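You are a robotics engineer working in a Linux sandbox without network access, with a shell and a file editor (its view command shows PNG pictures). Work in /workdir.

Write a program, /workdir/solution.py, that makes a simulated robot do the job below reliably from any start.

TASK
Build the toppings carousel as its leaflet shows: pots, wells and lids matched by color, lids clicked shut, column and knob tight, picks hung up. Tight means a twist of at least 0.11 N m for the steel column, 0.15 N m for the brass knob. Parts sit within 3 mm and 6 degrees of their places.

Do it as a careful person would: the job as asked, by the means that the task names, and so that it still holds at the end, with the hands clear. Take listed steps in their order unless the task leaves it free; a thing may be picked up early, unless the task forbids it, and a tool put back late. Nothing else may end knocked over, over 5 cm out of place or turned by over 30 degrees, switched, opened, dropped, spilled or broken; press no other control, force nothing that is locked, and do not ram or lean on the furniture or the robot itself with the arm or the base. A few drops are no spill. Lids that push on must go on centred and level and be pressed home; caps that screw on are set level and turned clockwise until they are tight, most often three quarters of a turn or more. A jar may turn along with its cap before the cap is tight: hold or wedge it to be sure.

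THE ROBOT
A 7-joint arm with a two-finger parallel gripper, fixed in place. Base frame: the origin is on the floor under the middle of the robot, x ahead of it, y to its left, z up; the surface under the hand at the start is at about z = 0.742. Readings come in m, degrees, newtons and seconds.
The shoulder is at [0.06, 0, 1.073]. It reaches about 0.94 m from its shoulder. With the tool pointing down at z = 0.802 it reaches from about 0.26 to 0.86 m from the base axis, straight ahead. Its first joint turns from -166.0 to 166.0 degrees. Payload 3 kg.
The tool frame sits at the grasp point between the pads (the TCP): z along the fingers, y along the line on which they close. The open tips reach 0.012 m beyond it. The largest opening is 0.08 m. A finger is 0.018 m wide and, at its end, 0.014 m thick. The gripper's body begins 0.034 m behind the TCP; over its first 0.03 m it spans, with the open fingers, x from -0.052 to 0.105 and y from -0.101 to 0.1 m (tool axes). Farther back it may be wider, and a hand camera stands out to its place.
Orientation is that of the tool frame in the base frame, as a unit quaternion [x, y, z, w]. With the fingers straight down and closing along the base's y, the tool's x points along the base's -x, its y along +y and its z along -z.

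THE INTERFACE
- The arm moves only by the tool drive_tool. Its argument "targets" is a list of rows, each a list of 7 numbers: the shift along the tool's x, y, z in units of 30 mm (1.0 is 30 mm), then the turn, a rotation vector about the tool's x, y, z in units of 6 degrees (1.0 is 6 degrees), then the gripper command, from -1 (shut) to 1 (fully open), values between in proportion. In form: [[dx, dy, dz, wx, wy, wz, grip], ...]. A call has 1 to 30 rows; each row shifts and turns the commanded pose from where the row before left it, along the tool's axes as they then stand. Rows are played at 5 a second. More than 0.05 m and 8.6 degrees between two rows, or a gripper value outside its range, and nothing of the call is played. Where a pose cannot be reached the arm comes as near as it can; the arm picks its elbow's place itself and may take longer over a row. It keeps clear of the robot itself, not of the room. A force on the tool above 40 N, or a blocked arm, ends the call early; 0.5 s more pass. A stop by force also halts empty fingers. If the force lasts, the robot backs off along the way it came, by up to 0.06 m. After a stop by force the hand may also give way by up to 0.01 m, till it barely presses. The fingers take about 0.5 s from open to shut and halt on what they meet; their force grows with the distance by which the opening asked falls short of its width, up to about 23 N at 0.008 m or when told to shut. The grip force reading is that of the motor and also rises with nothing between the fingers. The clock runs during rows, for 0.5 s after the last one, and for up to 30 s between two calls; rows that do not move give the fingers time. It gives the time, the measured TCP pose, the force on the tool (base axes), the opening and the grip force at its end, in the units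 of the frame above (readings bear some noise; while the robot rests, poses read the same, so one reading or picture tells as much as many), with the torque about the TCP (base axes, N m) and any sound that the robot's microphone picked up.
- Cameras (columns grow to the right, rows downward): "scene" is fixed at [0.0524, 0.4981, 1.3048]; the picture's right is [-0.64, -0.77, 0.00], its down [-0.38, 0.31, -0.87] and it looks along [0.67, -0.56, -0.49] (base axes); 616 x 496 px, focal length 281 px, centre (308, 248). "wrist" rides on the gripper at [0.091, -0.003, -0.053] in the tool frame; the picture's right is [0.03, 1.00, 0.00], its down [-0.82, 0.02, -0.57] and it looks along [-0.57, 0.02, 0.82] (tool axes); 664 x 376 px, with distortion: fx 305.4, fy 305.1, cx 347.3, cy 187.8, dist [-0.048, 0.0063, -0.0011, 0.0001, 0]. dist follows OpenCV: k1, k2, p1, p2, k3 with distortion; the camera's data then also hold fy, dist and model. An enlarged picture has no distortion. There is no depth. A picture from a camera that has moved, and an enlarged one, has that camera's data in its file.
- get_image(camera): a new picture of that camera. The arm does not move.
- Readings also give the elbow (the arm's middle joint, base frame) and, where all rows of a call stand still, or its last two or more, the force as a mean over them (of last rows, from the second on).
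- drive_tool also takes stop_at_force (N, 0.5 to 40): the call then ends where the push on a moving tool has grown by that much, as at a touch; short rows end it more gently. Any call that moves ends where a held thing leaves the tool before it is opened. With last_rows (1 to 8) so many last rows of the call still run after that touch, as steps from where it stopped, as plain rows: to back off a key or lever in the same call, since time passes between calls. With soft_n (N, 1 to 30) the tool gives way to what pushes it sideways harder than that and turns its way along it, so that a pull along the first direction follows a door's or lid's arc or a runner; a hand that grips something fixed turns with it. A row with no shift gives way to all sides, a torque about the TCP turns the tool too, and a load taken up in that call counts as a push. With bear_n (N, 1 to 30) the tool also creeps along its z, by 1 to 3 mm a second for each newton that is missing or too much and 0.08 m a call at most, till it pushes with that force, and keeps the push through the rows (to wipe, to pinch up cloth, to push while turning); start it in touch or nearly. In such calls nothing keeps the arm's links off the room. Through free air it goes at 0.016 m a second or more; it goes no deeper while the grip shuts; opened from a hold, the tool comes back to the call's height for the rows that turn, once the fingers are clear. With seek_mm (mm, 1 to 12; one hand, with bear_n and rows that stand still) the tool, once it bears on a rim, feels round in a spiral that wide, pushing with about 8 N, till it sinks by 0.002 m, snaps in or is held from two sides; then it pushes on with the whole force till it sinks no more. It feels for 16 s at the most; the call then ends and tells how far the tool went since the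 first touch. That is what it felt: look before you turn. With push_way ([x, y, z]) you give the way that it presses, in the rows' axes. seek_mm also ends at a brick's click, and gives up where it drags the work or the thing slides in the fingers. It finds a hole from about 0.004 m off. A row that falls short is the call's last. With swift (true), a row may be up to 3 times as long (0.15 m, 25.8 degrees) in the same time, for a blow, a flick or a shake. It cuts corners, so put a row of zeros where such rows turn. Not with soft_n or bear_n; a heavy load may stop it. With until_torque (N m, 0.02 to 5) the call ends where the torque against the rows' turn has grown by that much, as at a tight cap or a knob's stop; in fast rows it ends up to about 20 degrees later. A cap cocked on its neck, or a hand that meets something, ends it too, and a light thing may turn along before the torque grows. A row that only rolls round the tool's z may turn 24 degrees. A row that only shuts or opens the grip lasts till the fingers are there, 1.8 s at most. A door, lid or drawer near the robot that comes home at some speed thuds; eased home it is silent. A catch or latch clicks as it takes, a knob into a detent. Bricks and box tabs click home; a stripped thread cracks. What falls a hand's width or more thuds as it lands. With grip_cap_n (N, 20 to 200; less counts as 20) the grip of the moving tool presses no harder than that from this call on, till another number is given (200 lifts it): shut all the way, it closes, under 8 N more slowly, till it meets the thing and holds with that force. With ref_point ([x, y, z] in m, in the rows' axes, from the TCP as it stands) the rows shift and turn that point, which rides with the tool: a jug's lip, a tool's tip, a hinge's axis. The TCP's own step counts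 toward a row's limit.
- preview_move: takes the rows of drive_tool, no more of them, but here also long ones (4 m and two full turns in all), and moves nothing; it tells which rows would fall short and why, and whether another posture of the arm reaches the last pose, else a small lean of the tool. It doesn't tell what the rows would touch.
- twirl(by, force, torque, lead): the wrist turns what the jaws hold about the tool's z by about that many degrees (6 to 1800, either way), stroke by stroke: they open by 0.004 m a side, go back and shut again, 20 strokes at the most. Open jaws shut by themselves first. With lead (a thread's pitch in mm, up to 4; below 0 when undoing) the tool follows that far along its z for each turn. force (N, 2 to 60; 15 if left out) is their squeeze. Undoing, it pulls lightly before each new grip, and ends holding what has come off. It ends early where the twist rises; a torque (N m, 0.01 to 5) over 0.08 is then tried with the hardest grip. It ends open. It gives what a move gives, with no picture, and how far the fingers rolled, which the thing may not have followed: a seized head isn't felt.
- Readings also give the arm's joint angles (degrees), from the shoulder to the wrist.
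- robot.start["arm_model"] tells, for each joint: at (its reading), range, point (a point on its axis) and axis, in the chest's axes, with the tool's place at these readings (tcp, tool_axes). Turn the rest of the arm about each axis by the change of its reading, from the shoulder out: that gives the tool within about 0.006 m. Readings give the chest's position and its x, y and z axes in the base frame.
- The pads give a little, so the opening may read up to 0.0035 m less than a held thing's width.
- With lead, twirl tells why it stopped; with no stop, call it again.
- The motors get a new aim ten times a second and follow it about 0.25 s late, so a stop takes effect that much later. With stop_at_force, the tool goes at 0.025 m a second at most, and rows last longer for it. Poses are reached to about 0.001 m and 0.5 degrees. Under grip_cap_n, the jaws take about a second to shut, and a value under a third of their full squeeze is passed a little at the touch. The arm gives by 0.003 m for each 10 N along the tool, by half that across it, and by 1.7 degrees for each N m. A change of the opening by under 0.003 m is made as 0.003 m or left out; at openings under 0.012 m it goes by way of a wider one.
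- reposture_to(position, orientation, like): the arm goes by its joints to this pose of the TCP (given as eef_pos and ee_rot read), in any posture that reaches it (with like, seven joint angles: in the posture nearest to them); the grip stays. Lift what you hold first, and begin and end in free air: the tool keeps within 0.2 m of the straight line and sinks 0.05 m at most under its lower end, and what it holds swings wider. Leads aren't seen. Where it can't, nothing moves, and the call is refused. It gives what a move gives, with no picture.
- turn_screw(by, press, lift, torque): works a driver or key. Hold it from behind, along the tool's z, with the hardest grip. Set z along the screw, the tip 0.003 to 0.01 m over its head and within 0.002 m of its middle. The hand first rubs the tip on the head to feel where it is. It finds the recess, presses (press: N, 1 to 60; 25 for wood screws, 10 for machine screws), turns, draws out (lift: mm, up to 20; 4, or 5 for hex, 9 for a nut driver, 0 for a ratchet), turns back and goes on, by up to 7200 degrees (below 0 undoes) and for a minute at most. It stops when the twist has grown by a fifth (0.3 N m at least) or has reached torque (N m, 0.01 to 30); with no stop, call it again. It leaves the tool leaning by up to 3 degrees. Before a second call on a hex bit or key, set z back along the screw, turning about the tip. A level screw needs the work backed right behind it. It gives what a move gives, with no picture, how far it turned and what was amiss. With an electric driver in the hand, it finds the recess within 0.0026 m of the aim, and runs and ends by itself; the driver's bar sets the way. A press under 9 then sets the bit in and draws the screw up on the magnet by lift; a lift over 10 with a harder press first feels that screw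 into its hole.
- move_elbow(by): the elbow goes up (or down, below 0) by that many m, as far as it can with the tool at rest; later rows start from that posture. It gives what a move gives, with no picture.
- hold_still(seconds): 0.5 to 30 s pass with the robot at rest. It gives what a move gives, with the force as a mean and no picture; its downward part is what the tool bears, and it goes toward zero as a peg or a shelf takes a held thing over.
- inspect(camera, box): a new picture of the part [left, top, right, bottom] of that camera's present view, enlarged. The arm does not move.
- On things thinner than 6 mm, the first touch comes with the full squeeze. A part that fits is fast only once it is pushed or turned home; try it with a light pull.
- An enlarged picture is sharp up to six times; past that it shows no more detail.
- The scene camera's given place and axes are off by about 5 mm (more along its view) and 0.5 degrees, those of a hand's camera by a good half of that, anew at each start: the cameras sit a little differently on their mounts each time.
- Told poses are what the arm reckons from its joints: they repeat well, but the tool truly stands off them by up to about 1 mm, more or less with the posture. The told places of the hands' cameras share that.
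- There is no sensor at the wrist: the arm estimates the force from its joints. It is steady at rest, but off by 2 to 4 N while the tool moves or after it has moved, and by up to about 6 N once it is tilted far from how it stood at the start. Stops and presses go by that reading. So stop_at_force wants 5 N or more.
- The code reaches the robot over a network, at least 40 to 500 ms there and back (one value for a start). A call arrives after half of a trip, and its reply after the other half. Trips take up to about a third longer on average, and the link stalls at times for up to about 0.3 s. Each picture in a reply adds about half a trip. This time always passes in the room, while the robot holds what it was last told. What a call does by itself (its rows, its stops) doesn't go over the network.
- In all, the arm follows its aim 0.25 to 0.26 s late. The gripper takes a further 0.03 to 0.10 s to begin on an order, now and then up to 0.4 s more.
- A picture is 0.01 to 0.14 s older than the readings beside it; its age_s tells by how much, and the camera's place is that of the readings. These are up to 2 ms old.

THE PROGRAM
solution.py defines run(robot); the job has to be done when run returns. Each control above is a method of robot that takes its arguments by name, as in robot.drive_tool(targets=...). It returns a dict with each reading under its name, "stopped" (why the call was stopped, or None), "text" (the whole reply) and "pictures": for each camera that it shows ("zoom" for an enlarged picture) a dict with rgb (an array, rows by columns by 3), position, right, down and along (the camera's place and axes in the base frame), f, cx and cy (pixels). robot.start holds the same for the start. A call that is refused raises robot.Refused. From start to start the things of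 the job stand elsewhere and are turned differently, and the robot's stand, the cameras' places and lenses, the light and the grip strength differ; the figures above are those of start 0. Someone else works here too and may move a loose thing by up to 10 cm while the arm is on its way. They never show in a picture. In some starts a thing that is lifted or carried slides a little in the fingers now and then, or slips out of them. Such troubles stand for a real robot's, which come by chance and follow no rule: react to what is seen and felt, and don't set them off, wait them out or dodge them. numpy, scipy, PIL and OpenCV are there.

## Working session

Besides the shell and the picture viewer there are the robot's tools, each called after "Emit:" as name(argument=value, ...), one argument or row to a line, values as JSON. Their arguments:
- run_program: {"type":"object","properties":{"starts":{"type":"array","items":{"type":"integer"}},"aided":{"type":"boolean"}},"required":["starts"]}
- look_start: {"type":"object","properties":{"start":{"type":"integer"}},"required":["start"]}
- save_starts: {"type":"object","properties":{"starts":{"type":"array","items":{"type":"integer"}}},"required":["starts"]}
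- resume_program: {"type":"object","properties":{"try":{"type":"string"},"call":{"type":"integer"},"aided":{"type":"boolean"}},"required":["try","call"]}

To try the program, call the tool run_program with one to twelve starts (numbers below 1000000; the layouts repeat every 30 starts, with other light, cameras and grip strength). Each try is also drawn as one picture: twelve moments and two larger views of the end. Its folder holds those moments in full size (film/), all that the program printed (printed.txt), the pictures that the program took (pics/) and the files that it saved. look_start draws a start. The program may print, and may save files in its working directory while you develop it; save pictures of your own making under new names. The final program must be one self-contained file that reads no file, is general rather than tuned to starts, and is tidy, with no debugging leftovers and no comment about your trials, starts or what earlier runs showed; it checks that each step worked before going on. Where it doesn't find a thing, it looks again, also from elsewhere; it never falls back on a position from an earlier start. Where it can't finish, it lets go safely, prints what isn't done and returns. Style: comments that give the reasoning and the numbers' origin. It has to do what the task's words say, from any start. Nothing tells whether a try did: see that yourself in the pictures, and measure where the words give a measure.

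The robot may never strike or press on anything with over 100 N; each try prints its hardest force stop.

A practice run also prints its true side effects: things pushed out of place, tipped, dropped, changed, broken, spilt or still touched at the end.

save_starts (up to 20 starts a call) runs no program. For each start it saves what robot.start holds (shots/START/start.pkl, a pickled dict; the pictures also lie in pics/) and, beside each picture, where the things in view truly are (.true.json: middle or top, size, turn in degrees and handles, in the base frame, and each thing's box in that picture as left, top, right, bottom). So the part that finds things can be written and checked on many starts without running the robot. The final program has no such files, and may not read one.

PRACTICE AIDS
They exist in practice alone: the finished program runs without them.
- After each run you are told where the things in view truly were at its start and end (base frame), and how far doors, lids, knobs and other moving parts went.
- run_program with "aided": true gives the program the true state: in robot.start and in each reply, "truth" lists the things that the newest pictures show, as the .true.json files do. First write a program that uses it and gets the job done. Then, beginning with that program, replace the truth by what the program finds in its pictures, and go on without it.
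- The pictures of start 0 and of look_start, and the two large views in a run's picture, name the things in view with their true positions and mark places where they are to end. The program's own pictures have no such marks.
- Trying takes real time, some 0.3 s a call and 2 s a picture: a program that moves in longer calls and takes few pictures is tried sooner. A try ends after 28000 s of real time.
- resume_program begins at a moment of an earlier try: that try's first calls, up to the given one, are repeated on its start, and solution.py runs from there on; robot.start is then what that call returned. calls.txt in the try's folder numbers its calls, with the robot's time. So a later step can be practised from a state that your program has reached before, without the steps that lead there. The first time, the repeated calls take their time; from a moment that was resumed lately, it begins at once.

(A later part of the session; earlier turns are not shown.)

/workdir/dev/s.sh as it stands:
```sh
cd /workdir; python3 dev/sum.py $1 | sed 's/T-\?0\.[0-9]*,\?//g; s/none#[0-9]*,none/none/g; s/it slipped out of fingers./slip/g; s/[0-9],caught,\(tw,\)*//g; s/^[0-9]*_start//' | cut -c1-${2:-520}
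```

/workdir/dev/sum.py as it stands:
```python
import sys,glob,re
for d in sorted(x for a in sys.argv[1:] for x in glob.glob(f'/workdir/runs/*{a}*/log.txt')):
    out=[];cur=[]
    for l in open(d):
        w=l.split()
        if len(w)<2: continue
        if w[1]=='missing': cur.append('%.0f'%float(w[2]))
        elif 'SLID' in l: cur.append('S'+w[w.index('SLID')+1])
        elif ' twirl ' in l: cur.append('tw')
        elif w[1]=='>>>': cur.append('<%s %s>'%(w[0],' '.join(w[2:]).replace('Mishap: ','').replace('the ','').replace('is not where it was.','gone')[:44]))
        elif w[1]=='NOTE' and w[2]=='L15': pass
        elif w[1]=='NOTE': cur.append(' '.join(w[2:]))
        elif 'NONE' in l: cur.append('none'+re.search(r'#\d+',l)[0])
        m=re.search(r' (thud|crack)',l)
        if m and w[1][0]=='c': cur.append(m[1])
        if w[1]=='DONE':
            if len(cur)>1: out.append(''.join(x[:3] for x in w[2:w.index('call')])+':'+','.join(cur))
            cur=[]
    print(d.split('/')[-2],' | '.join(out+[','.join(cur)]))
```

Emit:
run_program(
  starts=[180,183,184,185,186,187,188,189,190,191,193,194],
)

```text
start 180: the program ran to its end; ended at 1343 s after 761 calls; force stops 0; side effects: none; picture: runs/032_start180/film.png
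truly, at the start (base frame, m): carousel base middle [0.535, 0.091, 0.775], turned -80.0 degrees; brass ring middle [0.693, -0.206, 0.747], turned 169.0 degrees; bamboo turntable middle [0.786, 0.208, 0.757], turned -78.0 degrees; pick hanger middle [0.503, -0.038, 0.749], turned 35.0 degrees; red topping pot middle [0.409, 0.214, 0.765], turned -74.0 degrees; blue topping pot middle [0.638, 0.37, 0.765], turned 112.0 degrees; green topping pot middle [0.561, 0.254, 0.765], turned -139.0 degrees; yellow topping pot middle [0.393, 0.277, 0.765], turned -166.0 degrees; purple topping pot middle [0.651, 0.219, 0.765], turned 62.0 degrees; fruit pick middle [0.811, -0.105, 0.788], turned 75.0 degrees; fruit pick middle [0.805, -0.147, 0.788], turned -136.0 degrees; fruit pick middle [0.799, -0.189, 0.788], turned 127.0 degrees; steel column middle [0.782, 0.054, 0.794], turned 98.0 degrees; brass knob middle [0.685, 0.126, 0.753], turned 54.0 degrees; red pot lid middle [0.668, -0.088, 0.748], turned 44.0 degrees; blue pot lid middle [0.589, -0.173, 0.748], turned 33.0 degrees
truly, at the end (base frame, m): bamboo turntable middle [0.534, 0.09, 0.783], turned -89.0 degrees; pick hanger middle [0.535, 0.091, 0.887], turned 44.0 degrees; red topping pot middle [0.478, 0.09, 0.797], turned -81.0 degrees; blue topping pot middle [0.517, 0.037, 0.797], turned 146.0 degrees; green topping pot middle [0.58, 0.058, 0.797], turned -74.0 degrees; yellow topping pot middle [0.58, 0.125, 0.797], turned -151.0 degrees; purple topping pot middle [0.515, 0.145, 0.797], turned -157.0 degrees; fruit pick middle [0.549, 0.077, 0.878], turned -25.0 degrees; fruit pick middle [0.513, 0.087, 0.878], turned -174.0 degrees; fruit pick middle [0.541, 0.111, 0.878], turned -87.0 degrees; steel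 column middle [0.534, 0.092, 0.852], turned -113.0 degrees; brass knob middle [0.534, 0.092, 0.906], turned -141.0 degrees; red pot lid middle [0.478, 0.09, 0.82], turned 89.0 degrees; blue pot lid middle [0.517, 0.037, 0.82], turned 75.0 degrees; green pot lid middle [0.58, 0.058, 0.82], turned 176.0 degrees; yellow pot lid middle [0.58, 0.125, 0.82], turned -33.0 degrees
1342 >>> The carousel is built.

start 183: the program ran to its end; ended at 1445 s after 774 calls; force stops 0; side effects: none; picture: runs/032_start183/film.png
truly, at the start (base frame, m): carousel base middle [0.574, 0.023, 0.769], turned -19.0 degrees; brass ring middle [0.667, -0.282, 0.739], turned -153.0 degrees; bamboo turntable middle [0.797, 0.379, 0.75], turned -105.0 degrees; pick hanger middle [0.448, 0.077, 0.741], turned -170.0 degrees; red topping pot middle [0.745, 0.207, 0.759], turned 26.0 degrees; blue topping pot middle [0.54, 0.123, 0.759], turned 77.0 degrees; green topping pot middle [0.533, 0.367, 0.759], turned -162.0 degrees; yellow topping pot middle [0.567, 0.289, 0.759], turned 175.0 degrees; purple topping pot middle [0.621, 0.171, 0.759], turned 65.0 degrees; fruit pick middle [0.799, -0.232, 0.783], turned 170.0 degrees; fruit pick middle [0.796, -0.279, 0.783], turned -10.0 degrees; fruit pick middle [0.793, -0.325, 0.783], turned 99.0 degrees; steel column middle [0.702, -0.013, 0.79], turned 91.0 degrees; brass knob middle [0.679, 0.047, 0.745], turned 170.0 degrees; red pot lid middle [0.448, -0.198, 0.74], turned -104.0 degrees; blue pot lid middle [0.559, -0.346, 0.74], turned 81.0 degrees
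truly, at the end (base frame, m): bamboo turntable middle [0.574, 0.023, 0.778], turned -141.0 degrees; pick hanger middle [0.574, 0.022, 0.891], turned -164.0 degrees; red topping pot middle [0.536, 0.071, 0.794], turned -15.0 degrees; blue topping pot middle [0.517, 0.002, 0.794], turned 54.0 degrees; green topping pot middle [0.576, -0.038, 0.794], turned -140.0 degrees; yellow topping pot middle [0.633, 0.007, 0.794], turned -108.0 degrees; purple topping pot middle [0.609, 0.075, 0.794], turned 84.0 degrees; fruit pick middle [0.597, 0.017, 0.881], turned -158.0 degrees; fruit pick middle [0.568, 0.043, 0.881], turned -49.0 degrees; fruit pick middle [0.558, 0.006, 0.881], turned 85.0 degrees; steel column middle [0.574, 0.023, 0.853], turned 85.0 degrees; brass knob middle [0.574, 0.023, 0.912], turned -92.0 degrees; red pot lid middle [0.536, 0.071, 0.818], turned 127.0 degrees; blue pot lid middle [0.517, 0.002, 0.818], turned 126.0 degrees; green pot lid middle [0.576, -0.038, 0.818], turned -45.0 degrees; yellow pot lid middle [0.633, 0.007, 0.818], turned 157.0 degrees
1445 >>> The carousel is built.

start 184: the program ran to its end; ended at 1411 s after 831 calls; force stops 0; side effects: none; picture: runs/032_start184/film.png
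truly, at the start (base frame, m): carousel base middle [0.667, 0.137, 0.774], turned -90.0 degrees; brass ring middle [0.758, -0.009, 0.745], turned 41.0 degrees; bamboo turntable middle [0.819, 0.357, 0.755], turned -84.0 degrees; pick hanger middle [0.616, -0.077, 0.747], turned -176.0 degrees; red topping pot middle [0.664, 0.344, 0.764], turned 121.0 degrees; blue topping pot middle [0.583, 0.298, 0.764], turned 72.0 degrees; green topping pot middle [0.544, 0.247, 0.764], turned -132.0 degrees; yellow topping pot middle [0.691, 0.435, 0.764], turned -29.0 degrees; purple topping pot middle [0.522, 0.331, 0.764], turned 67.0 degrees; fruit pick middle [0.807, -0.113, 0.787], turned -138.0 degrees; fruit pick middle [0.792, -0.155, 0.787], turned -47.0 degrees; fruit pick middle [0.777, -0.197, 0.787], turned 161.0 degrees; steel column middle [0.835, 0.076, 0.794], turned 107.0 degrees; brass knob middle [0.764, 0.167, 0.751], turned -139.0 degrees; red pot lid middle [0.604, 0.0, 0.746], turned -106.0 degrees; blue pot lid middle [0.622, -0.211, 0.746], turned -172.0 degrees
truly, at the end (base frame, m): bamboo turntable middle [0.665, 0.133, 0.783], turned -137.0 degrees; pick hanger middle [0.666, 0.134, 0.891], turned 179.0 degrees; red topping pot middle [0.625, 0.177, 0.798], turned 137.0 degrees; blue topping pot middle [0.613, 0.11, 0.798], turned 95.0 degrees; green topping pot middle [0.672, 0.075, 0.798], turned 143.0 degrees; yellow topping pot middle [0.723, 0.122, 0.798], turned 2.0 degrees; purple topping pot middle [0.695, 0.186, 0.798], turned 85.0 degrees; fruit pick middle [0.684, 0.123, 0.882], turned -27.0 degrees; fruit pick middle [0.666, 0.155, 0.882], turned -79.0 degrees; fruit pick middle [0.646, 0.124, 0.882], turned 124.0 degrees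; steel column middle [0.666, 0.134, 0.854], turned -75.0 degrees; brass knob middle [0.666, 0.134, 0.911], turned -140.0 degrees; red pot lid middle [0.625, 0.177, 0.821], turned 159.0 degrees; blue pot lid middle [0.613, 0.11, 0.821], turned -128.0 degrees; green pot lid middle [0.672, 0.075, 0.821], turned -143.0 degrees; yellow pot lid middle [0.723, 0.122, 0.821], turned -95.0 degrees
1411 >>> The carousel is built.

start 185: the program ran to its end; ended at 1503 s after 745 calls; force stops 0; side effects: none; picture: runs/032_start185/film.png
truly, at the start (base frame, m): carousel base middle [0.718, 0.123, 0.768], turned -75.0 degrees; brass ring middle [0.499, 0.155, 0.738], turned -106.0 degrees; bamboo turntable middle [0.831, 0.318, 0.749], turned -69.0 degrees; pick hanger middle [0.833, -0.255, 0.74], turned -74.0 degrees; red topping pot middle [0.593, 0.4, 0.758], turned -121.0 degrees; blue topping pot middle [0.504, 0.434, 0.758], turned 53.0 degrees; green topping pot middle [0.702, 0.521, 0.758], turned -147.0 degrees; yellow topping pot middle [0.589, 0.202, 0.758], turned 103.0 degrees; purple topping pot middle [0.601, 0.315, 0.758], turned -82.0 degrees; fruit pick middle [0.865, -0.006, 0.782], turned -30.0 degrees; fruit pick middle [0.844, -0.048, 0.782], turned -134.0 degrees; fruit pick middle [0.823, -0.089, 0.782], turned -4.0 degrees; steel column middle [0.771, -0.025, 0.789], turned 90.0 degrees; brass knob middle [0.825, 0.132, 0.744], turned 121.0 degrees; red pot lid middle [0.44, -0.022, 0.739], turned -90.0 degrees; blue pot lid middle [0.522, 0.066, 0.739], turned -10.0 degrees
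truly, at the end (base frame, m): bamboo turntable middle [0.718, 0.121, 0.777], turned -79.0 degrees; pick hanger middle [0.718, 0.122, 0.891], turned -29.0 degrees; red topping pot middle [0.658, 0.11, 0.793], turned 168.0 degrees; blue topping pot middle [0.711, 0.062, 0.793], turned -20.0 degrees; green topping pot middle [0.774, 0.096, 0.793], turned -78.0 degrees; yellow topping pot middle [0.759, 0.167, 0.793], turned 147.0 degrees; purple topping pot middle [0.687, 0.176, 0.793], turned 31.0 degrees; fruit pick middle [0.707, 0.101, 0.881], turned 49.0 degrees; fruit pick middle [0.706, 0.142, 0.881], turned 157.0 degrees; fruit pick middle [0.74, 0.122, 0.881], turned -21.0 degrees; steel column middle [0.718, 0.123, 0.852], turned -22.0 degrees; brass knob middle [0.718, 0.123, 0.911], turned 116.0 degrees; red pot lid middle [0.658, 0.11, 0.817], turned -147.0 degrees; blue pot lid middle [0.711, 0.062, 0.817], turned 18.0 degrees; green pot lid middle [0.774, 0.096, 0.817], turned -4.0 degrees; yellow pot lid middle [0.759, 0.167, 0.817], turned -47.0 degrees
1503 >>> The carousel is built.

start 186: the program ran to its end; ended at 1353 s after 722 calls; force stops 0; side effects: none; picture: runs/032_start186/film.png
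truly, at the start (base frame, m): carousel base middle [0.651, 0.203, 0.775], turned 118.0 degrees; brass ring middle [0.441, -0.042, 0.745], turned 178.0 degrees; bamboo turntable middle [0.762, 0.41, 0.756], turned -82.0 degrees; pick hanger middle [0.716, -0.13, 0.747], turned -27.0 degrees; red topping pot middle [0.612, 0.488, 0.765], turned 131.0 degrees; blue topping pot middle [0.554, 0.367, 0.765], turned 106.0 degrees; green topping pot middle [0.416, 0.349, 0.765], turned 8.0 degrees; yellow topping pot middle [0.564, 0.542, 0.765], turned -176.0 degrees; purple topping pot middle [0.468, 0.292, 0.765], turned 72.0 degrees; fruit pick middle [0.783, -0.034, 0.789], turned -5.0 degrees; fruit pick middle [0.797, -0.078, 0.789], turned 155.0 degrees; fruit pick middle [0.812, -0.122, 0.789], turned -153.0 degrees; steel column middle [0.792, 0.149, 0.796], turned 99.0 degrees; brass knob middle [0.812, 0.232, 0.752], turned 101.0 degrees; red pot lid middle [0.457, 0.107, 0.746], turned 115.0 degrees; blue pot lid middle [0.487, 0.024, 0.746], turned 49.0 degrees
truly, at the end (base frame, m): bamboo turntable middle [0.65, 0.199, 0.784], turned -97.0 degrees; pick hanger middle [0.65, 0.201, 0.897], turned 18.0 degrees; red topping pot middle [0.59, 0.208, 0.8], turned 85.0 degrees; blue topping pot middle [0.624, 0.145, 0.8], turned 100.0 degrees; green topping pot middle [0.694, 0.158, 0.8], turned 131.0 degrees; yellow topping pot middle [0.705, 0.23, 0.8], turned -97.0 degrees; purple topping pot middle [0.639, 0.261, 0.8], turned -162.0 degrees; fruit pick middle [0.627, 0.206, 0.887], turned -39.0 degrees; fruit pick middle [0.665, 0.218, 0.887], turned 150.0 degrees; fruit pick middle [0.657, 0.179, 0.887], turned 3.0 degrees; steel column middle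 [0.65, 0.201, 0.858], turned 124.0 degrees; brass knob middle [0.65, 0.201, 0.917], turned 11.0 degrees; red pot lid middle [0.59, 0.208, 0.824], turned 77.0 degrees; blue pot lid middle [0.624, 0.145, 0.824], turned 46.0 degrees; green pot lid middle [0.694, 0.158, 0.824], turned -2.0 degrees; yellow pot lid middle [0.705, 0.23, 0.824], turned -145.0 degrees
1352 >>> The carousel is built.

start 187: the program ran to its end; ended at 1496 s after 698 calls; force stops 0; side effects: none; picture: runs/032_start187/film.png
truly, at the start (base frame, m): carousel base middle [0.568, 0.118, 0.773], turned 6.0 degrees; brass ring middle [0.336, -0.003, 0.745], turned 87.0 degrees; bamboo turntable middle [0.696, 0.43, 0.755], turned -53.0 degrees; pick hanger middle [0.413, 0.086, 0.747], turned 175.0 degrees; red topping pot middle [0.465, 0.472, 0.763], turned 144.0 degrees; blue topping pot middle [0.518, 0.443, 0.763], turned 153.0 degrees; green topping pot middle [0.344, 0.312, 0.763], turned -150.0 degrees; yellow topping pot middle [0.562, 0.288, 0.763], turned -72.0 degrees; purple topping pot middle [0.428, 0.286, 0.763], turned -99.0 degrees; fruit pick middle [0.729, 0.002, 0.786], turned -145.0 degrees; fruit pick middle [0.743, -0.039, 0.786], turned -13.0 degrees; fruit pick middle [0.757, -0.08, 0.786], turned -137.0 degrees; steel column middle [0.713, 0.093, 0.793], turned 123.0 degrees; brass knob middle [0.711, 0.252, 0.751], turned 134.0 degrees; red pot lid middle [0.632, -0.078, 0.745], turned 64.0 degrees; blue pot lid middle [0.762, -0.177, 0.745], turned 112.0 degrees
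truly, at the end (base frame, m): bamboo turntable middle [0.568, 0.117, 0.782], turned -74.0 degrees; pick hanger middle [0.413, 0.086, 0.747], turned 175.0 degrees; red topping pot middle [0.513, 0.103, 0.796], turned 111.0 degrees; blue topping pot middle [0.566, 0.061, 0.796], turned -84.0 degrees; green topping pot middle [0.623, 0.098, 0.796], turned -68.0 degrees; yellow topping pot middle [0.603, 0.164, 0.796], turned -45.0 degrees; purple topping pot middle [0.535, 0.167, 0.796], turned 36.0 degrees; steel column middle [0.568, 0.118, 0.852], turned 111.0 degrees; red pot lid middle [0.513, 0.103, 0.819], turned 71.0 degrees; blue pot lid middle [0.566, 0.061, 0.819], turned 112.0 degrees; green pot lid middle [0.623, 0.098, 0.819], turned 3.0 degrees; yellow pot lid middle [0.607, 0.164, 0.824], turned 26.0 degrees; purple pot lid middle [0.414, -0.119, 0.745], turned 75.0 degrees; address label middle [0.554, -0.448, 0.814], turned -87.0 degrees; label feeder middle [0.58, -0.447, 0.777], turned -87.0 degrees; maple cream tin middle [0.34, -0.541, 0.76], turned -133.0 degrees
1496 >>> Not done: yellow pot, yellow lid, purple lid, hanger, knob, first pick, second pi

start 188: the program ran to its end; ended at 1290 s after 726 calls; force stops 0; side effects: none; picture: runs/032_start188/film.png
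truly, at the start (base frame, m): carousel base middle [0.338, 0.403, 0.772], turned -128.0 degrees; brass ring middle [0.7, 0.401, 0.744], turned 38.0 degrees; bamboo turntable middle [0.263, 0.817, 0.754], turned -131.0 degrees; pick hanger middle [0.635, 0.313, 0.746], turned 66.0 degrees; red topping pot middle [0.276, 0.607, 0.762], turned 51.0 degrees; blue topping pot middle [0.146, 0.627, 0.762], turned 43.0 degrees; green topping pot middle [0.053, 0.474, 0.762], turned -143.0 degrees; yellow topping pot middle [0.088, 0.704, 0.762], turned -159.0 degrees; purple topping pot middle [0.264, 0.541, 0.762], turned 151.0 degrees; fruit pick middle [0.583, 0.549, 0.785], turned 0.0 degrees; fruit pick middle [0.61, 0.516, 0.785], turned 19.0 degrees; fruit pick middle [0.638, 0.483, 0.785], turned -93.0 degrees; steel column middle [0.524, 0.626, 0.791], turned 175.0 degrees; brass knob middle [0.379, 0.579, 0.75], turned 91.0 degrees; red pot lid middle [0.508, 0.324, 0.745], turned -79.0 degrees; blue pot lid middle [0.333, 0.27, 0.745], turned 20.0 degrees
truly, at the end (base frame, m): bamboo turntable middle [0.338, 0.403, 0.78], turned -179.0 degrees; pick hanger middle [0.339, 0.402, 0.885], turned 92.0 degrees; red topping pot middle [0.337, 0.459, 0.795], turned 168.0 degrees; blue topping pot middle [0.285, 0.42, 0.795], turned -140.0 degrees; green topping pot middle [0.306, 0.357, 0.795], turned -154.0 degrees; yellow topping pot middle [0.372, 0.357, 0.795], turned -125.0 degrees; purple topping pot middle [0.392, 0.421, 0.795], turned 101.0 degrees; fruit pick middle [0.328, 0.42, 0.876], turned -58.0 degrees; fruit pick middle [0.36, 0.404, 0.876], turned 57.0 degrees; fruit pick middle [0.329, 0.384, 0.876], turned -145.0 degrees; steel column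 middle [0.339, 0.403, 0.849], turned 15.0 degrees; brass knob middle [0.339, 0.403, 0.904], turned -15.0 degrees; red pot lid middle [0.337, 0.459, 0.817], turned -17.0 degrees; blue pot lid middle [0.285, 0.42, 0.817], turned 2.0 degrees; green pot lid middle [0.306, 0.357, 0.817], turned -41.0 degrees; yellow pot lid middle [0.372, 0.357, 0.817], turned 170.0 degrees
1289 >>> The carousel is built.

start 189: the program ran to its end; ended at 1516 s after 767 calls; force stops 1, the hardest at 40 N; side effects: none; picture: runs/032_start189/film.png
truly, at the start (base frame, m): carousel base middle [0.543, 0.082, 0.771], turned -79.0 degrees; brass ring middle [0.736, -0.033, 0.744], turned 34.0 degrees; bamboo turntable middle [0.816, 0.274, 0.753], turned -19.0 degrees; pick hanger middle [0.565, -0.021, 0.746], turned -110.0 degrees; red topping pot middle [0.704, 0.345, 0.762], turned 55.0 degrees; blue topping pot middle [0.505, 0.231, 0.762], turned 96.0 degrees; green topping pot middle [0.555, 0.302, 0.762], turned -29.0 degrees; yellow topping pot middle [0.617, 0.436, 0.762], turned -180.0 degrees; purple topping pot middle [0.628, 0.252, 0.762], turned 160.0 degrees; fruit pick middle [0.818, -0.155, 0.784], turned 175.0 degrees; fruit pick middle [0.819, -0.197, 0.784], turned 73.0 degrees; fruit pick middle [0.82, -0.239, 0.784], turned -23.0 degrees; steel column middle [0.857, 0.118, 0.79], turned 67.0 degrees; brass knob middle [0.653, 0.076, 0.75], turned -87.0 degrees; red pot lid middle [0.645, -0.362, 0.744], turned 19.0 degrees; blue pot lid middle [0.588, -0.125, 0.744], turned -72.0 degrees
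truly, at the end (base frame, m): bamboo turntable middle [0.545, 0.082, 0.779], turned -32.0 degrees; pick hanger middle [0.544, 0.083, 0.882], turned -15.0 degrees; red topping pot middle [0.514, 0.035, 0.793], turned -13.0 degrees; green topping pot middle [0.597, 0.102, 0.793], turned -7.0 degrees; yellow topping pot middle [0.54, 0.139, 0.793], turned -67.0 degrees; purple topping pot middle [0.489, 0.096, 0.793], turned 155.0 degrees; fruit pick middle [0.565, 0.088, 0.873], turned -52.0 degrees; fruit pick middle [0.538, 0.062, 0.873], turned 58.0 degrees; fruit pick middle [0.531, 0.097, 0.873], turned -39.0 degrees; steel column middle [0.544, 0.083, 0.847], turned -129.0 degrees; brass knob middle [0.544, 0.083, 0.9], turned -22.0 degrees; red pot lid middle [0.514, 0.035, 0.815], turned 75.0 degrees; blue pot lid middle [0.58, 0.039, 0.815], turned 14.0 degrees; green pot lid middle [0.597, 0.102, 0.815], turned -8.0 degrees; yellow pot lid middle [0.54, 0.139, 0.815], turned 123.0 degrees; purple pot lid middle [0.489, 0.096, 0.815], turned -89.0 degrees
1515 >>> The carousel is built.

start 190: the program ran to its end; ended at 1296 s after 736 calls; force stops 0; side effects: none; picture: runs/032_start190/film.png
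truly, at the start (base frame, m): carousel base middle [0.549, 0.121, 0.779], turned 80.0 degrees; brass ring middle [0.609, -0.072, 0.751], turned 127.0 degrees; bamboo turntable middle [0.747, 0.279, 0.761], turned -78.0 degrees; pick hanger middle [0.672, -0.242, 0.753], turned 85.0 degrees; red topping pot middle [0.421, 0.313, 0.77], turned -150.0 degrees; blue topping pot middle [0.457, 0.14, 0.77], turned -67.0 degrees; green topping pot middle [0.401, 0.25, 0.77], turned 69.0 degrees; yellow topping pot middle [0.604, 0.32, 0.77], turned -155.0 degrees; purple topping pot middle [0.583, 0.251, 0.77], turned 81.0 degrees; fruit pick middle [0.781, -0.106, 0.792], turned 0.0 degrees; fruit pick middle [0.788, -0.149, 0.792], turned -153.0 degrees; fruit pick middle [0.795, -0.192, 0.792], turned -169.0 degrees; steel column middle [0.661, 0.108, 0.799], turned 85.0 degrees; brass knob middle [0.741, 0.144, 0.757], turned 172.0 degrees; red pot lid middle [0.379, -0.266, 0.752], turned 103.0 degrees; blue pot lid middle [0.499, -0.249, 0.752], turned 169.0 degrees
truly, at the end (base frame, m): bamboo turntable middle [0.548, 0.119, 0.788], turned -90.0 degrees; pick hanger middle [0.548, 0.121, 0.893], turned 131.0 degrees; red topping pot middle [0.491, 0.12, 0.802], turned 158.0 degrees; blue topping pot middle [0.53, 0.065, 0.802], turned -39.0 degrees; green topping pot middle [0.595, 0.086, 0.802], turned 176.0 degrees; yellow topping pot middle [0.595, 0.154, 0.802], turned -151.0 degrees; purple topping pot middle [0.53, 0.175, 0.802], turned -178.0 degrees; fruit pick middle [0.564, 0.134, 0.884], turned 62.0 degrees; fruit pick middle [0.553, 0.099, 0.884], turned -124.0 degrees; fruit pick middle [0.529, 0.128, 0.884], turned -52.0 degrees; steel column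 middle [0.549, 0.121, 0.857], turned -115.0 degrees; brass knob middle [0.549, 0.121, 0.912], turned -109.0 degrees; red pot lid middle [0.491, 0.12, 0.825], turned 180.0 degrees; blue pot lid middle [0.53, 0.065, 0.825], turned -149.0 degrees; green pot lid middle [0.595, 0.086, 0.825], turned -116.0 degrees; yellow pot lid middle [0.595, 0.154, 0.825], turned 70.0 degrees
1295 >>> The carousel is built.

start 191: the program ran to its end; ended at 1397 s after 751 calls; force stops 0; side effects: none; picture: runs/032_start191/film.png
truly, at the start (base frame, m): carousel base middle [0.632, 0.227, 0.78], turned -88.0 degrees; brass ring middle [0.581, -0.054, 0.75], turned 152.0 degrees; bamboo turntable middle [0.718, 0.482, 0.76], turned -59.0 degrees; pick hanger middle [0.508, 0.226, 0.752], turned -1.0 degrees; red topping pot middle [0.493, 0.547, 0.769], turned -91.0 degrees; blue topping pot middle [0.379, 0.374, 0.769], turned 104.0 degrees; green topping pot middle [0.555, 0.382, 0.769], turned -77.0 degrees; yellow topping pot middle [0.585, 0.49, 0.769], turned -61.0 degrees; purple topping pot middle [0.476, 0.391, 0.769], turned 114.0 degrees; fruit pick middle [0.719, 0.07, 0.793], turned -56.0 degrees; fruit pick middle [0.718, 0.025, 0.793], turned -29.0 degrees; fruit pick middle [0.716, -0.021, 0.793], turned 108.0 degrees; steel column middle [0.735, 0.223, 0.8], turned 75.0 degrees; brass knob middle [0.763, 0.314, 0.756], turned -173.0 degrees; red pot lid middle [0.425, 0.167, 0.751], turned 63.0 degrees; blue pot lid middle [0.791, -0.08, 0.751], turned -167.0 degrees
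truly, at the end (base frame, m): bamboo turntable middle [0.631, 0.224, 0.788], turned -88.0 degrees; pick hanger middle [0.632, 0.225, 0.899], turned -7.0 degrees; red topping pot middle [0.572, 0.222, 0.803], turned -138.0 degrees; blue topping pot middle [0.615, 0.168, 0.803], turned 130.0 degrees; green topping pot middle [0.681, 0.191, 0.803], turned 32.0 degrees; yellow topping pot middle [0.679, 0.263, 0.803], turned 1.0 degrees; purple topping pot middle [0.61, 0.282, 0.803], turned -130.0 degrees; fruit pick middle [0.653, 0.233, 0.889], turned 95.0 degrees; fruit pick middle [0.615, 0.237, 0.889], turned -30.0 degrees; fruit pick middle [0.63, 0.202, 0.889], turned 73.0 degrees; steel column middle [0.632, 0.225, 0.861], turned -101.0 degrees; brass knob middle [0.632, 0.225, 0.919], turned -79.0 degrees; red pot lid middle [0.572, 0.222, 0.827], turned 39.0 degrees; blue pot lid middle [0.615, 0.168, 0.827], turned -164.0 degrees; green pot lid middle [0.681, 0.191, 0.827], turned 69.0 degrees; yellow pot lid middle [0.679, 0.263, 0.827], turned 10.0 degrees
1396 >>> The carousel is built.

start 193: the program ran to its end; ended at 1288 s after 722 calls; force stops 0; side effects: none; picture: runs/032_start193/film.png
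truly, at the start (base frame, m): carousel base middle [0.655, 0.046, 0.766], turned 9.0 degrees; brass ring middle [0.656, -0.075, 0.737], turned -97.0 degrees; bamboo turntable middle [0.797, 0.323, 0.747], turned -108.0 degrees; pick hanger middle [0.357, 0.054, 0.739], turned 179.0 degrees; red topping pot middle [0.623, 0.173, 0.756], turned -65.0 degrees; blue topping pot middle [0.509, 0.277, 0.756], turned 98.0 degrees; green topping pot middle [0.478, 0.133, 0.756], turned 64.0 degrees; yellow topping pot middle [0.566, 0.358, 0.756], turned -29.0 degrees; purple topping pot middle [0.381, 0.346, 0.756], turned 80.0 degrees; fruit pick middle [0.709, -0.268, 0.778], turned 121.0 degrees; fruit pick middle [0.686, -0.305, 0.778], turned 41.0 degrees; fruit pick middle [0.664, -0.341, 0.778], turned -79.0 degrees; steel column middle [0.727, -0.137, 0.785], turned 67.0 degrees; brass knob middle [0.799, 0.063, 0.743], turned -42.0 degrees; red pot lid middle [0.384, -0.179, 0.738], turned -167.0 degrees; blue pot lid middle [0.483, 0.043, 0.738], turned -31.0 degrees
truly, at the end (base frame, m): bamboo turntable middle [0.653, 0.045, 0.774], turned -131.0 degrees; pick hanger middle [0.654, 0.046, 0.879], turned -144.0 degrees; red topping pot middle [0.611, 0.083, 0.788], turned -136.0 degrees; blue topping pot middle [0.605, 0.017, 0.788], turned 145.0 degrees; green topping pot middle [0.666, -0.01, 0.788], turned 174.0 degrees; yellow topping pot middle [0.711, 0.04, 0.788], turned -10.0 degrees; purple topping pot middle [0.676, 0.099, 0.788], turned 45.0 degrees; fruit pick middle [0.675, 0.048, 0.87], turned -163.0 degrees; fruit pick middle [0.642, 0.063, 0.87], turned 169.0 degrees; fruit pick middle [0.645, 0.026, 0.87], turned -103.0 degrees; steel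 column middle [0.654, 0.046, 0.843], turned -154.0 degrees; brass knob middle [0.654, 0.046, 0.898], turned 140.0 degrees; red pot lid middle [0.611, 0.083, 0.811], turned 74.0 degrees; blue pot lid middle [0.605, 0.017, 0.811], turned -47.0 degrees; green pot lid middle [0.666, -0.01, 0.811], turned 26.0 degrees; yellow pot lid middle [0.711, 0.04, 0.811], turned -96.0 degrees
1288 >>> The carousel is built.

start 194: the program ran to its end; ended at 1317 s after 711 calls; force stops 0; side effects: none; picture: runs/032_start194/film.png
truly, at the start (base frame, m): carousel base middle [0.547, 0.127, 0.778], turned 120.0 degrees; brass ring middle [0.616, -0.162, 0.748], turned -100.0 degrees; bamboo turntable middle [0.79, 0.357, 0.758], turned -52.0 degrees; pick hanger middle [0.567, -0.038, 0.75], turned -132.0 degrees; red topping pot middle [0.503, 0.389, 0.768], turned 78.0 degrees; blue topping pot middle [0.623, 0.413, 0.768], turned 86.0 degrees; green topping pot middle [0.52, 0.241, 0.768], turned -138.0 degrees; yellow topping pot middle [0.506, 0.462, 0.768], turned 99.0 degrees; purple topping pot middle [0.628, 0.274, 0.768], turned 90.0 degrees; fruit pick middle [0.806, -0.043, 0.792], turned 114.0 degrees; fruit pick middle [0.798, -0.088, 0.792], turned -5.0 degrees; fruit pick middle [0.789, -0.133, 0.792], turned 177.0 degrees; steel column middle [0.826, 0.096, 0.799], turned 69.0 degrees; brass knob middle [0.805, 0.232, 0.754], turned -10.0 degrees; red pot lid middle [0.401, -0.016, 0.749], turned 143.0 degrees; blue pot lid middle [0.721, 0.072, 0.749], turned 19.0 degrees
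truly, at the end (base frame, m): bamboo turntable middle [0.547, 0.124, 0.787], turned -43.0 degrees; pick hanger middle [0.545, 0.125, 0.9], turned -117.0 degrees; red topping pot middle [0.504, 0.08, 0.803], turned 39.0 degrees; blue topping pot middle [0.576, 0.07, 0.803], turned 144.0 degrees; green topping pot middle [0.607, 0.136, 0.803], turned -9.0 degrees; yellow topping pot middle [0.552, 0.186, 0.803], turned -137.0 degrees; purple topping pot middle [0.489, 0.151, 0.803], turned 49.0 degrees; fruit pick middle [0.526, 0.135, 0.89], turned 96.0 degrees; fruit pick middle [0.565, 0.138, 0.89], turned -164.0 degrees; fruit pick middle [0.547, 0.101, 0.89], turned 133.0 degrees; steel column middle [0.546, 0.125, 0.861], turned 126.0 degrees; brass knob middle [0.546, 0.125, 0.92], turned 23.0 degrees; red pot lid middle [0.504, 0.08, 0.827], turned 75.0 degrees; blue pot lid middle [0.576, 0.07, 0.827], turned 10.0 degrees; green pot lid middle [0.607, 0.136, 0.827], turned -177.0 degrees; yellow pot lid middle [0.552, 0.186, 0.827], turned 114.0 degrees
1317 >>> The carousel is built.
```

```bash
cd /workdir && ls && bash dev/s.sh 032_ 200 | head -120
```

```text
data
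dev
old
pics
runs
shots
solution.py
src
start0
180 col:11,11,10,11,11,11, | blupot:S1.1,S1.0,-1 | kno: | firpic:L12,-0 | none#180,<1342 The carousel is built.>
183 tur:put-pot0,put-lid0,put-hanger0,put-knob0,L12,0 | col: | kno:11, | firpic:<1235 slip>,-0 | thipic:L12,-0 | <1445 The carousel is built.>
184 tur:put-knob0,L22,6,S5.2,-0 | col: | grepot:<511 slip>,L24,put-pot0,0 | kno:10, | <1411 The carousel is built.>
185 tur:put-knob0,L12,S1.5,S1.2,-0 | col: | blupot:none#43,<468 blue pot gone>,-0 | yelpot:7,-1 | han:L12,1 | kno: | thipic:L12,S7.2,S10.8,-0 | <1503 The carousel is built.>
186 tur:put-lid0,put-knob0,L12,-0 | col: | kno: | <1352 The carousel is built.>
187 rin:L12,12 | col: | yelpot:S2.2,1 | 3,S6.5,2,<774 yellow lid did not click.>,<795 yellow lid lies other way up.>,none#117,<903 no way to yellow pot.>,<979 no way to yellow pot.>,<1080 yellow pot i
188 tur:none#11,<150 turntable gone>,L12,1 | col:S2.6, | blupot:S12.2,S6.9,1 | kno:11, | <1289 The carousel is built.>
189 tur:put-hanger0,L12,1 | col:L12,put-column0, | kno:L12,put-knob0, | <1515 The carousel is built.>
190 tur:put-column0,put-pot0,-0 | col: | kno: | <1295 The carousel is built.>
191 tur:put-column0,put-hanger0,put-knob0,L12,0 | col: | yellid:L22,0 | kno: | <1396 The carousel is built.>
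193 tur:put-knob0,L12,-0 | col: | han:L12,0 | kno: | <1288 The carousel is built.>
194 tur:put-pot0,L12,0 | col: | kno: | firpic:S15.5,-0 | <1317 The carousel is built.>
```

```bash
cd /workdir && cat src/p7_job.py
```

```text
# ---------------------------------------------------------------- the job

class Builder(Hands):
    """Puts the parts together."""

    def __init__(self, robot):
        super().__init__(robot)
        self.slots = {}     # name: number of its well or hole
        self.seated = None  # the part that is in its place, but not yet fast or checked
        self.doubts = []    # what could not be confirmed

    # ---- the carousel as it stands

    def home(self, name):
        """Where a part belongs, as the part that bears it now stands."""
        bearer, height = self.parts[bearer_of(name)], SEATS[kind_of(name)].height
        foot = bearer.mark(self.slots[name], height) if name in self.slots else bearer.up(height)
        return Body(kind_of(name), foot, np.eye(3), self.scale)

    def track(self, name, reach=0.012):
        """Measures a built part, and lets the others follow it. Tells whether it was seen."""
        body = self.sight(name, self.parts[name], reach)
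        if body:
            self.parts[name] = body
        if body and body.kind != "pot":
            self.parts["base"] = replace(self.parts["base"], foot=at_height(body.foot, self.table))
            for rider in self.built[1:]:
                self.parts[rider] = replace(self.parts[rider], foot=self.home(rider).foot)
        return body is not None

    def find_carousel(self, point, yaw=0.0, upset=False):
        """Faces a point of the carousel and measures its place; it may have been pushed."""
        name = "turntable" if "turntable" in self.built else "base"
        offset = point - self.parts[name].foot
        for side in (None, 0, -90, 90):
            if side is not None:
                self.face(self.parts[name].middle, 0.38, side)
                self.track(name, 0.12)
            self.face(self.parts[name].foot + offset, 0.26, yaw)
            if self.track(name):
                if name == "turntable" and (upset or side is not None):  # it may have spun
                    self.read_wells()
                    self.track(name)
                return
        raise Trouble("the carousel is not to be seen")

    def read_wells(self):
        """Tells the wells apart by the coloured rings round them."""
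        view, turntable = self.last_view, self.parts["turntable"]
        ring = np.array([heading(angle) for angle in range(0, 360, 10)]) * 24.7 * MM * self.scale
        votes = np.array([[view.read(view.painted[colour], turntable.mark(k, 13.8) + ring).mean()
                           for k in range(5)] for colour in HUES])
        self.slots.update(zip(POTS, linear_sum_assignment(-votes)[1]))

    def sits_right(self, name, slack=4 * MM):
        """Looks whether a part is in its place, from a second side if need be. A screwed part
        may be off in height by `slack`."""
        self.arm.opening = WIDEST
        yaw = np.clip(wrapped(yaw_of(self.arm.axes) - bearing(self.arm.tcp), 45), -80, 170)
        for side in (yaw, yaw - np.copysign(90, yaw - 45)):
            self.find_carousel(self.home(name).middle, side)
            home = self.home(name)
            body = self.sight(name, replace(home, kind=home.kind.replace("pick", "handle")),
                              0.006, least=0.55)
            if body and name in TWISTS:  # on a stud, what seems a shift is height
                ray = body.middle - self.last_view.eye
                level = at_height(ray, 0)
                body = body.shifted(ray * ((home.foot - body.foot) @ level) / (ray @ level))
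            if (body and apart(body.foot, home.foot) < 3 * MM
                    and abs(body.foot - home.foot)[2] < slack):
                self.parts[name] = replace(body, kind=home.kind)
                return True
        return False

    # ---- fetching

    def clear_ground(self):
        """Moves aside the parts that the carousel would cover or put out of the hand's reach."""
        carousel = self.carousel
        for name in ORDER[2:-3]:
            body = self.parts.get(name)
            if body is None:
                continue
            obstacles = np.vstack([carousel.skin, self.obstacles(*ORDER[:ORDER.index(name) + 1])])
            if (apart(body.foot, carousel.foot) < carousel.radius + body.radius + 0.015
                    or self.choose_grasp(body, obstacles)[0] < AMPLE):
                self.make_way(name, self.can_grip)
                self.move_aside(name)

    def can_grip(self, name, *without):
        return self.choose_grasp(self.parts[name], self.obstacles(name, *without))[0] > 0

    def make_way(self, name, works):
        """Moves aside those loose neighbours without which something `works` for a part."""
        middle = self.parts[name].middle
        loose = [other for other in ORDER[:-3]
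                 if other in self.parts and other not in (name, *self.built)]
        loose = sorted(loose, key=lambda other: apart(self.parts[other].middle, middle))[:4]
        if not works(name) and works(name, *loose):
            for other in loose[::-1]:
                if works(name, *set(loose) - {other}):
                    loose.remove(other)
            for other in loose:
                self.move_aside(other)

    def move_aside(self, name):
        with suppress(Unreachable):  # it may come free once others have gone
            self.take(name)
            self.put_down()

    def choose_way_in(self, name):
        """(merit, yaw, height at which to let go) for bringing the held part to its place.
        A pick takes whichever free hole leaves most room, and may be let go early."""
        seat, opening = SEATS[kind_of(name)], self.opening_for(self.load, LOOSE)
        choices = [(self.slots.get(name), seat.short)]
        if name in PICKS:
            free = set(range(3)) - {self.slots[pick] for pick in PICKS if pick in self.built}
            choices = [(hole, short) for short in (0, 10, 20) for hole in free]
        offers, rolls = [], (0, 30, 60, 91) if name in TWISTS else [0]  # to start a thread
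        for slot, short in choices:
            if name in PICKS:
                self.slots[name] = slot
            foot = self.home(name).up(short)
            best = self.choose_yaw(lambda yaw: [self.carrying(foot, yaw - roll) for roll in rolls],
                                   opening, self.obstacles())
            offers.append((*best, short, slot))
            if max(offers)[0] > AMPLE:
                break
        merit, yaw, short, slot = max(offers)
        if name in PICKS:
            self.slots[name] = slot
        return merit, yaw, short

    def fetch(self, name):
        """Takes a part, and takes it anew till it is held so that it can go into its place."""
        for enough in (MM, MM, SCANT, SCANT, SCANT):
            if not self.held:
                if name not in self.parts:
                    self.seek(name)
                self.make_way(name, self.can_grip)
                try:
                    self.take(name)
                except Unreachable:
                    self.make_way(name, self.choose_hold)
                    self.draw_out(name)
                    continue
            # A thread is started by rolling the wrist, so it has to lie on the tool's axis.
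            if name in PICKS or self.slant < (4 if name in TWISTS else 45):
                best = abs(self.slant - LEANS.get(kind_of(name), 0)) < 2  # no grip would do better
                if self.choose_way_in(name)[0] > (SCANT if best or name in PICKS else enough):
                    return
            self.put_down()
        raise Trouble(f"no room to bring the {name} to its place")

    # ---- fitting

    def missing(self, name):
        """How far the held part still is over its place, in mm of the outlines."""
        foot = self.arm.tcp + self.arm.axes @ self.load.foot
        return self.home(name).local(foot)[2] / MM

    def line_up(self, name):
        """Brings the held part just over the mouth of its place. Its bearer is measured from
        this very posture of the arm, so that the arm's own error drops out."""
        _, yaw, short = self.choose_way_in(name)
        mouth = SEATS[kind_of(name)].mouth
        tilt = max(self.slant - 42, 0)  # leaning further, the camera would look past the bearer
        self.travel(*self.carrying(self.home(name).up(mouth + 45), yaw, tilt))
        # The turntable fills the camera's view; its base was measured just before.
        if name != "turntable" and not self.track(bearer_of(name)):
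            raise Trouble(f"the {bearer_of(name)} is not where it was")
        self.check_load()
        for gap in (15, 5, 5):
            self.drive(self.arm.settle(*self.carrying(self.home(name).up(mouth + gap), yaw)))
            if not self.check_load() and gap < 10:
                break
        return yaw, short

    def thread_catches(self, foot, yaw):
        """Gives the held part a quarter turn on its stud, and tries it with a light pull."""
        arm = self.arm
        foot = at_height(foot, (arm.tcp + arm.axes @ self.load.foot)[2] - 0.7 * MM)
        self.drive(arm.follow([self.carrying(foot, yaw - turn) for turn in range(0, 92, 7)], 0.01))
        before = arm.tcp
        self.drive(arm.move(before + UP * 3 * MM, pace=MM))  # 10 N at most, as the arm gives
        caught = arm.tcp[2] - before[2] < 1.3 * MM
        arm.feel(before - UP * 2 * MM)
        return caught

    def insert(self, name):
        """Lowers the held part into its place by touch. Where it meets a rim it taps round in
        growing circles; rubbing round would swing it in the fingers."""
        arm, seat = self.arm, SEATS[kind_of(name)]
        yaw, short = self.line_up(name)
        hovers = short >= 10  # it is let go before it lands
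        centre, taps, lowest = np.zeros(3), list(TAPS), seat.mouth
        while taps:
            aside = centre + turned(UP * yaw) @ taps.pop(0)
            home = self.home(name).shifted(aside)
            if aside.any():
                rise = max(self.missing(name), seat.mouth * (name in TWISTS)) + 2
                self.drive(arm.move(arm.aim[0] + UP * (rise - self.missing(name)) * MM))
                self.drive(arm.settle(*self.carrying(home.up(rise), yaw)))
            arm.feel(*self.carrying(home.up(short if hovers else short - 7), yaw))
            self.drive()
            if abs(self.missing(name) - short) > 2.5:
                self.check_load(pushed=True)
            left = self.missing(name)
            if left < short - 5 and not hovers:
                raise Trouble(f"the {name} met no seat")
            if name in TWISTS:
                if left < short + 3 and self.thread_catches(home.foot, yaw):
                    return
            elif left < short + 2.5 or (left < seat.slides and len(taps) < len(TAPS) - 2):
                return
            if left < lowest - 3:
                centre, taps, lowest = aside, list(TAPS[1:]), left
        raise Trouble(f"the {name} does not go in")

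    def click_shut(self, name):
        """Presses the lid's middle with the shut fingers, by steps of 5 N, till it clicks.
        The stiffest lid takes about 25 N (task text)."""
        arm = self.arm
        top = self.home(name).up(13) + UP * TIP
        _, yaw = self.choose_yaw(lambda yaw: [(top + UP * 0.01, attitude(yaw))], 0,
                                 self.obstacles())
        arm.jaws(0)
        self.travel(top + UP * 0.01, attitude(yaw))
        arm.feel(top - UP * 0.005)
        # A lid that stands high is cocked, and pressing would not mend that.
        for _ in range(12 * (arm.tcp[2] < top[2] + 4 * MM)):
            if "snap" in arm.heard or arm.reply["wrist_force"][2] > 32:
                break
            arm.move(arm.aim[0] - UP * 1.5 * MM, pace=MM)
        self.drive(arm.move(top + UP * 0.02))
        if "snap" not in arm.heard:
            self.seated = None
            raise Trouble(f"the {name} did not click")

    def borne_twist(self, body):
        """Turns on with the full grip. Gives the twist that the part bore: the drop of the
        reading as the jaws open. It is read at once, since the pads creep."""
        arm = self.arm
        arm.jaws(0)
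        self.drive(arm.roll(8))
        loaded = arm.reply["torque"][2]
        arm.jaws(self.opening_for(body, LOOSE))
        return loaded - arm.reply["torque"][2]

    def screw_tight(self, name):
        """Screws a started part down till it has borne clearly more than the twist asked. That
        has to show three times, as the friction of the wrist can feign it once."""
        arm, body, asked = self.arm, self.parts[name], TWISTS[name]
        stroke = range(0, 131, 26)  # of twirl
        _, yaw = self.choose_yaw(lambda yaw: [self.grasp_pose(body, yaw - a, 0) for a in stroke],
                                 self.opening_for(body), self.obstacles(name), 15)
        self.grip(name, yaw, 0)
        borne = [0.0] * 3
        for _ in range(7):
            before = arm.tcp
            stopped = arm.note(self.robot.twirl(by=360 if borne[-2] > asked / 2 else 1080, force=30,
                                                torque=asked + 0.05, lead=PITCH))
            self.parts[name] = self.parts[name].shifted(UP * (arm.tcp - before)[2])
            arm.jaws(self.opening_for(body, LOOSE))
            if "hold nothing" in stopped:
                raise Trouble(f"the fingers lost the {name}")
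            if arm.joints[6] > -20:  # back from the wrist's stop, along the last stroke
                self.drive(arm.roll(-100))
            # A weak grip slips before twirl stops, so near the seat the twist is measured anyway.
            if self.home(name).local(self.parts[name].foot)[2] < (5 if stopped else 3.5) * MM:
                twists = []
                while len(twists) < 3 or len(twists) < 10 and np.mean(twists) > 0.03:
                    twists.append(self.borne_twist(body))
                    borne = sorted(borne + twists[-1:])
                    if borne[-3] > 1.15 * asked:
                        return
        if borne[-3] < 0.75 * asked:
            raise Trouble(f"the {name} does not get tight")
        if borne[-3] < asked:
            self.doubts.append(f"the {name} bore only {borne[-3]:.2f} N m")

    def mount(self, name):
        """One step of the leaflet. After a mishap it goes on from where things stand."""
        if self.seated != name:
            if name == "turntable":
                self.clear_ground()
            self.fetch(name)
            self.arm.heard = ""
            self.insert(name)
            self.seated = name
            self.release()
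        if kind_of(name) == "lid" and "snap" not in self.arm.heard:
            self.click_shut(name)
        if name in TWISTS:
            self.screw_tight(name)
        if not self.sits_right(name):
            self.lose(name)
            raise Trouble(f"the {name} does not sit right")
        if name == "turntable":
            self.read_wells()
        self.built.append(name)
        self.seated = None

    # ---- mishaps

    def back_off(self):
        """Lifts the hand from wherever it was stopped. A part that is stuck is let go, as
        pulling harder would lift the carousel."""
        arm = self.arm
        arm.stay(3)
        if self.load and arm.width < 3 * MM:
            self.last_at[self.held], self.held, self.load = arm.tcp, None, None
        if arm.tcp[2] < self.table + 0.25:
            goal = arm.chain.within_reach(arm.aim[0] + UP * 0.06, arm.axes)
            if arm.feel(goal, pace=5 * MM, force=10) > 0.01 and self.load and "force" in arm.stopped:
                self.release()

    def recover(self, name, attempt):
        """Frees the hand, and finds out how everything stands."""
        self.back_off()
        if self.load and (self.held not in PICKS or attempt > 2):  # for a fresh grip
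            self.check_load(pushed=True)
            self.put_down()
        self.find_carousel(self.parts["base"].middle, upset=True)
        view = self.last_view
        for pot, lid in zip(POTS, LIDS):  # a falling part may knock a pot out of its well
            if (pot in self.built and lid not in (*self.built, self.seated) and not self.held
                    and view.support(self.parts[pot], self.others(pot)) < 0.3
                    and not self.sits_right(pot)):
                self.built.remove(pot)
                self.lose(pot)
        if not self.held and name not in self.parts:
            near = apart(self.last_at[name], self.parts["base"].foot) < 0.1
            there = (near and (name not in PICKS or name in self.slots)
                     and self.sits_right(name, slack=10 * MM))
            # What has fallen into its place is put in anew, but for the ring, which is too deep.
            self.seated = name if there and name in (self.seated, "ring") else None
        for part in ORDER:
            if part not in self.parts and not self.held:
                self.seek(part)

    @property
    def left(self):
        return [name for name in ORDER if name not in self.built]

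    def build(self):
        self.take_stock()
        mishaps, upset = [], False
        while self.left:
            try:
                if upset:
                    self.recover(mishaps[-1], mishaps.count(mishaps[-1]))
                upset, name = False, self.left[0]
                self.mount(name)
            except (Trouble, self.robot.Refused) as trouble:
                print(f"Mishap: {trouble}.")
                mishaps, upset = mishaps + [name], True
                if mishaps.count(name) == TRIES:
                    raise Trouble(f"the {name} failed {TRIES} times") from None
        # Later steps may have upset what only stands or hangs. A lid tells for its pot too.
        self.doubts += [f"the {name} is not seen in its place"
                        for name in LIDS + PICKS[:-1] if not self.sits_right(name)]

    def stand_clear(self):
        """Ends with empty fingers, high over the table."""
        self.back_off()
        for _ in range(3):
            with suppress(Trouble):
                if self.load:
                    self.put_down()
        self.arm.jaws(WIDEST)
        self.load = None
        self.park(bearing(self.arm.tcp), bearing(self.arm.tcp))


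def run(robot):
    builder = Builder(robot)
    for stage in (builder.build, builder.stand_clear):
        try:
            stage()
        except (Trouble, robot.Refused) as trouble:
            print(f"Stopped: {trouble}.")
    undone = builder.left + builder.doubts
    print(f"Not done: {', '.join(undone)}." if undone else "The carousel is built.")
```

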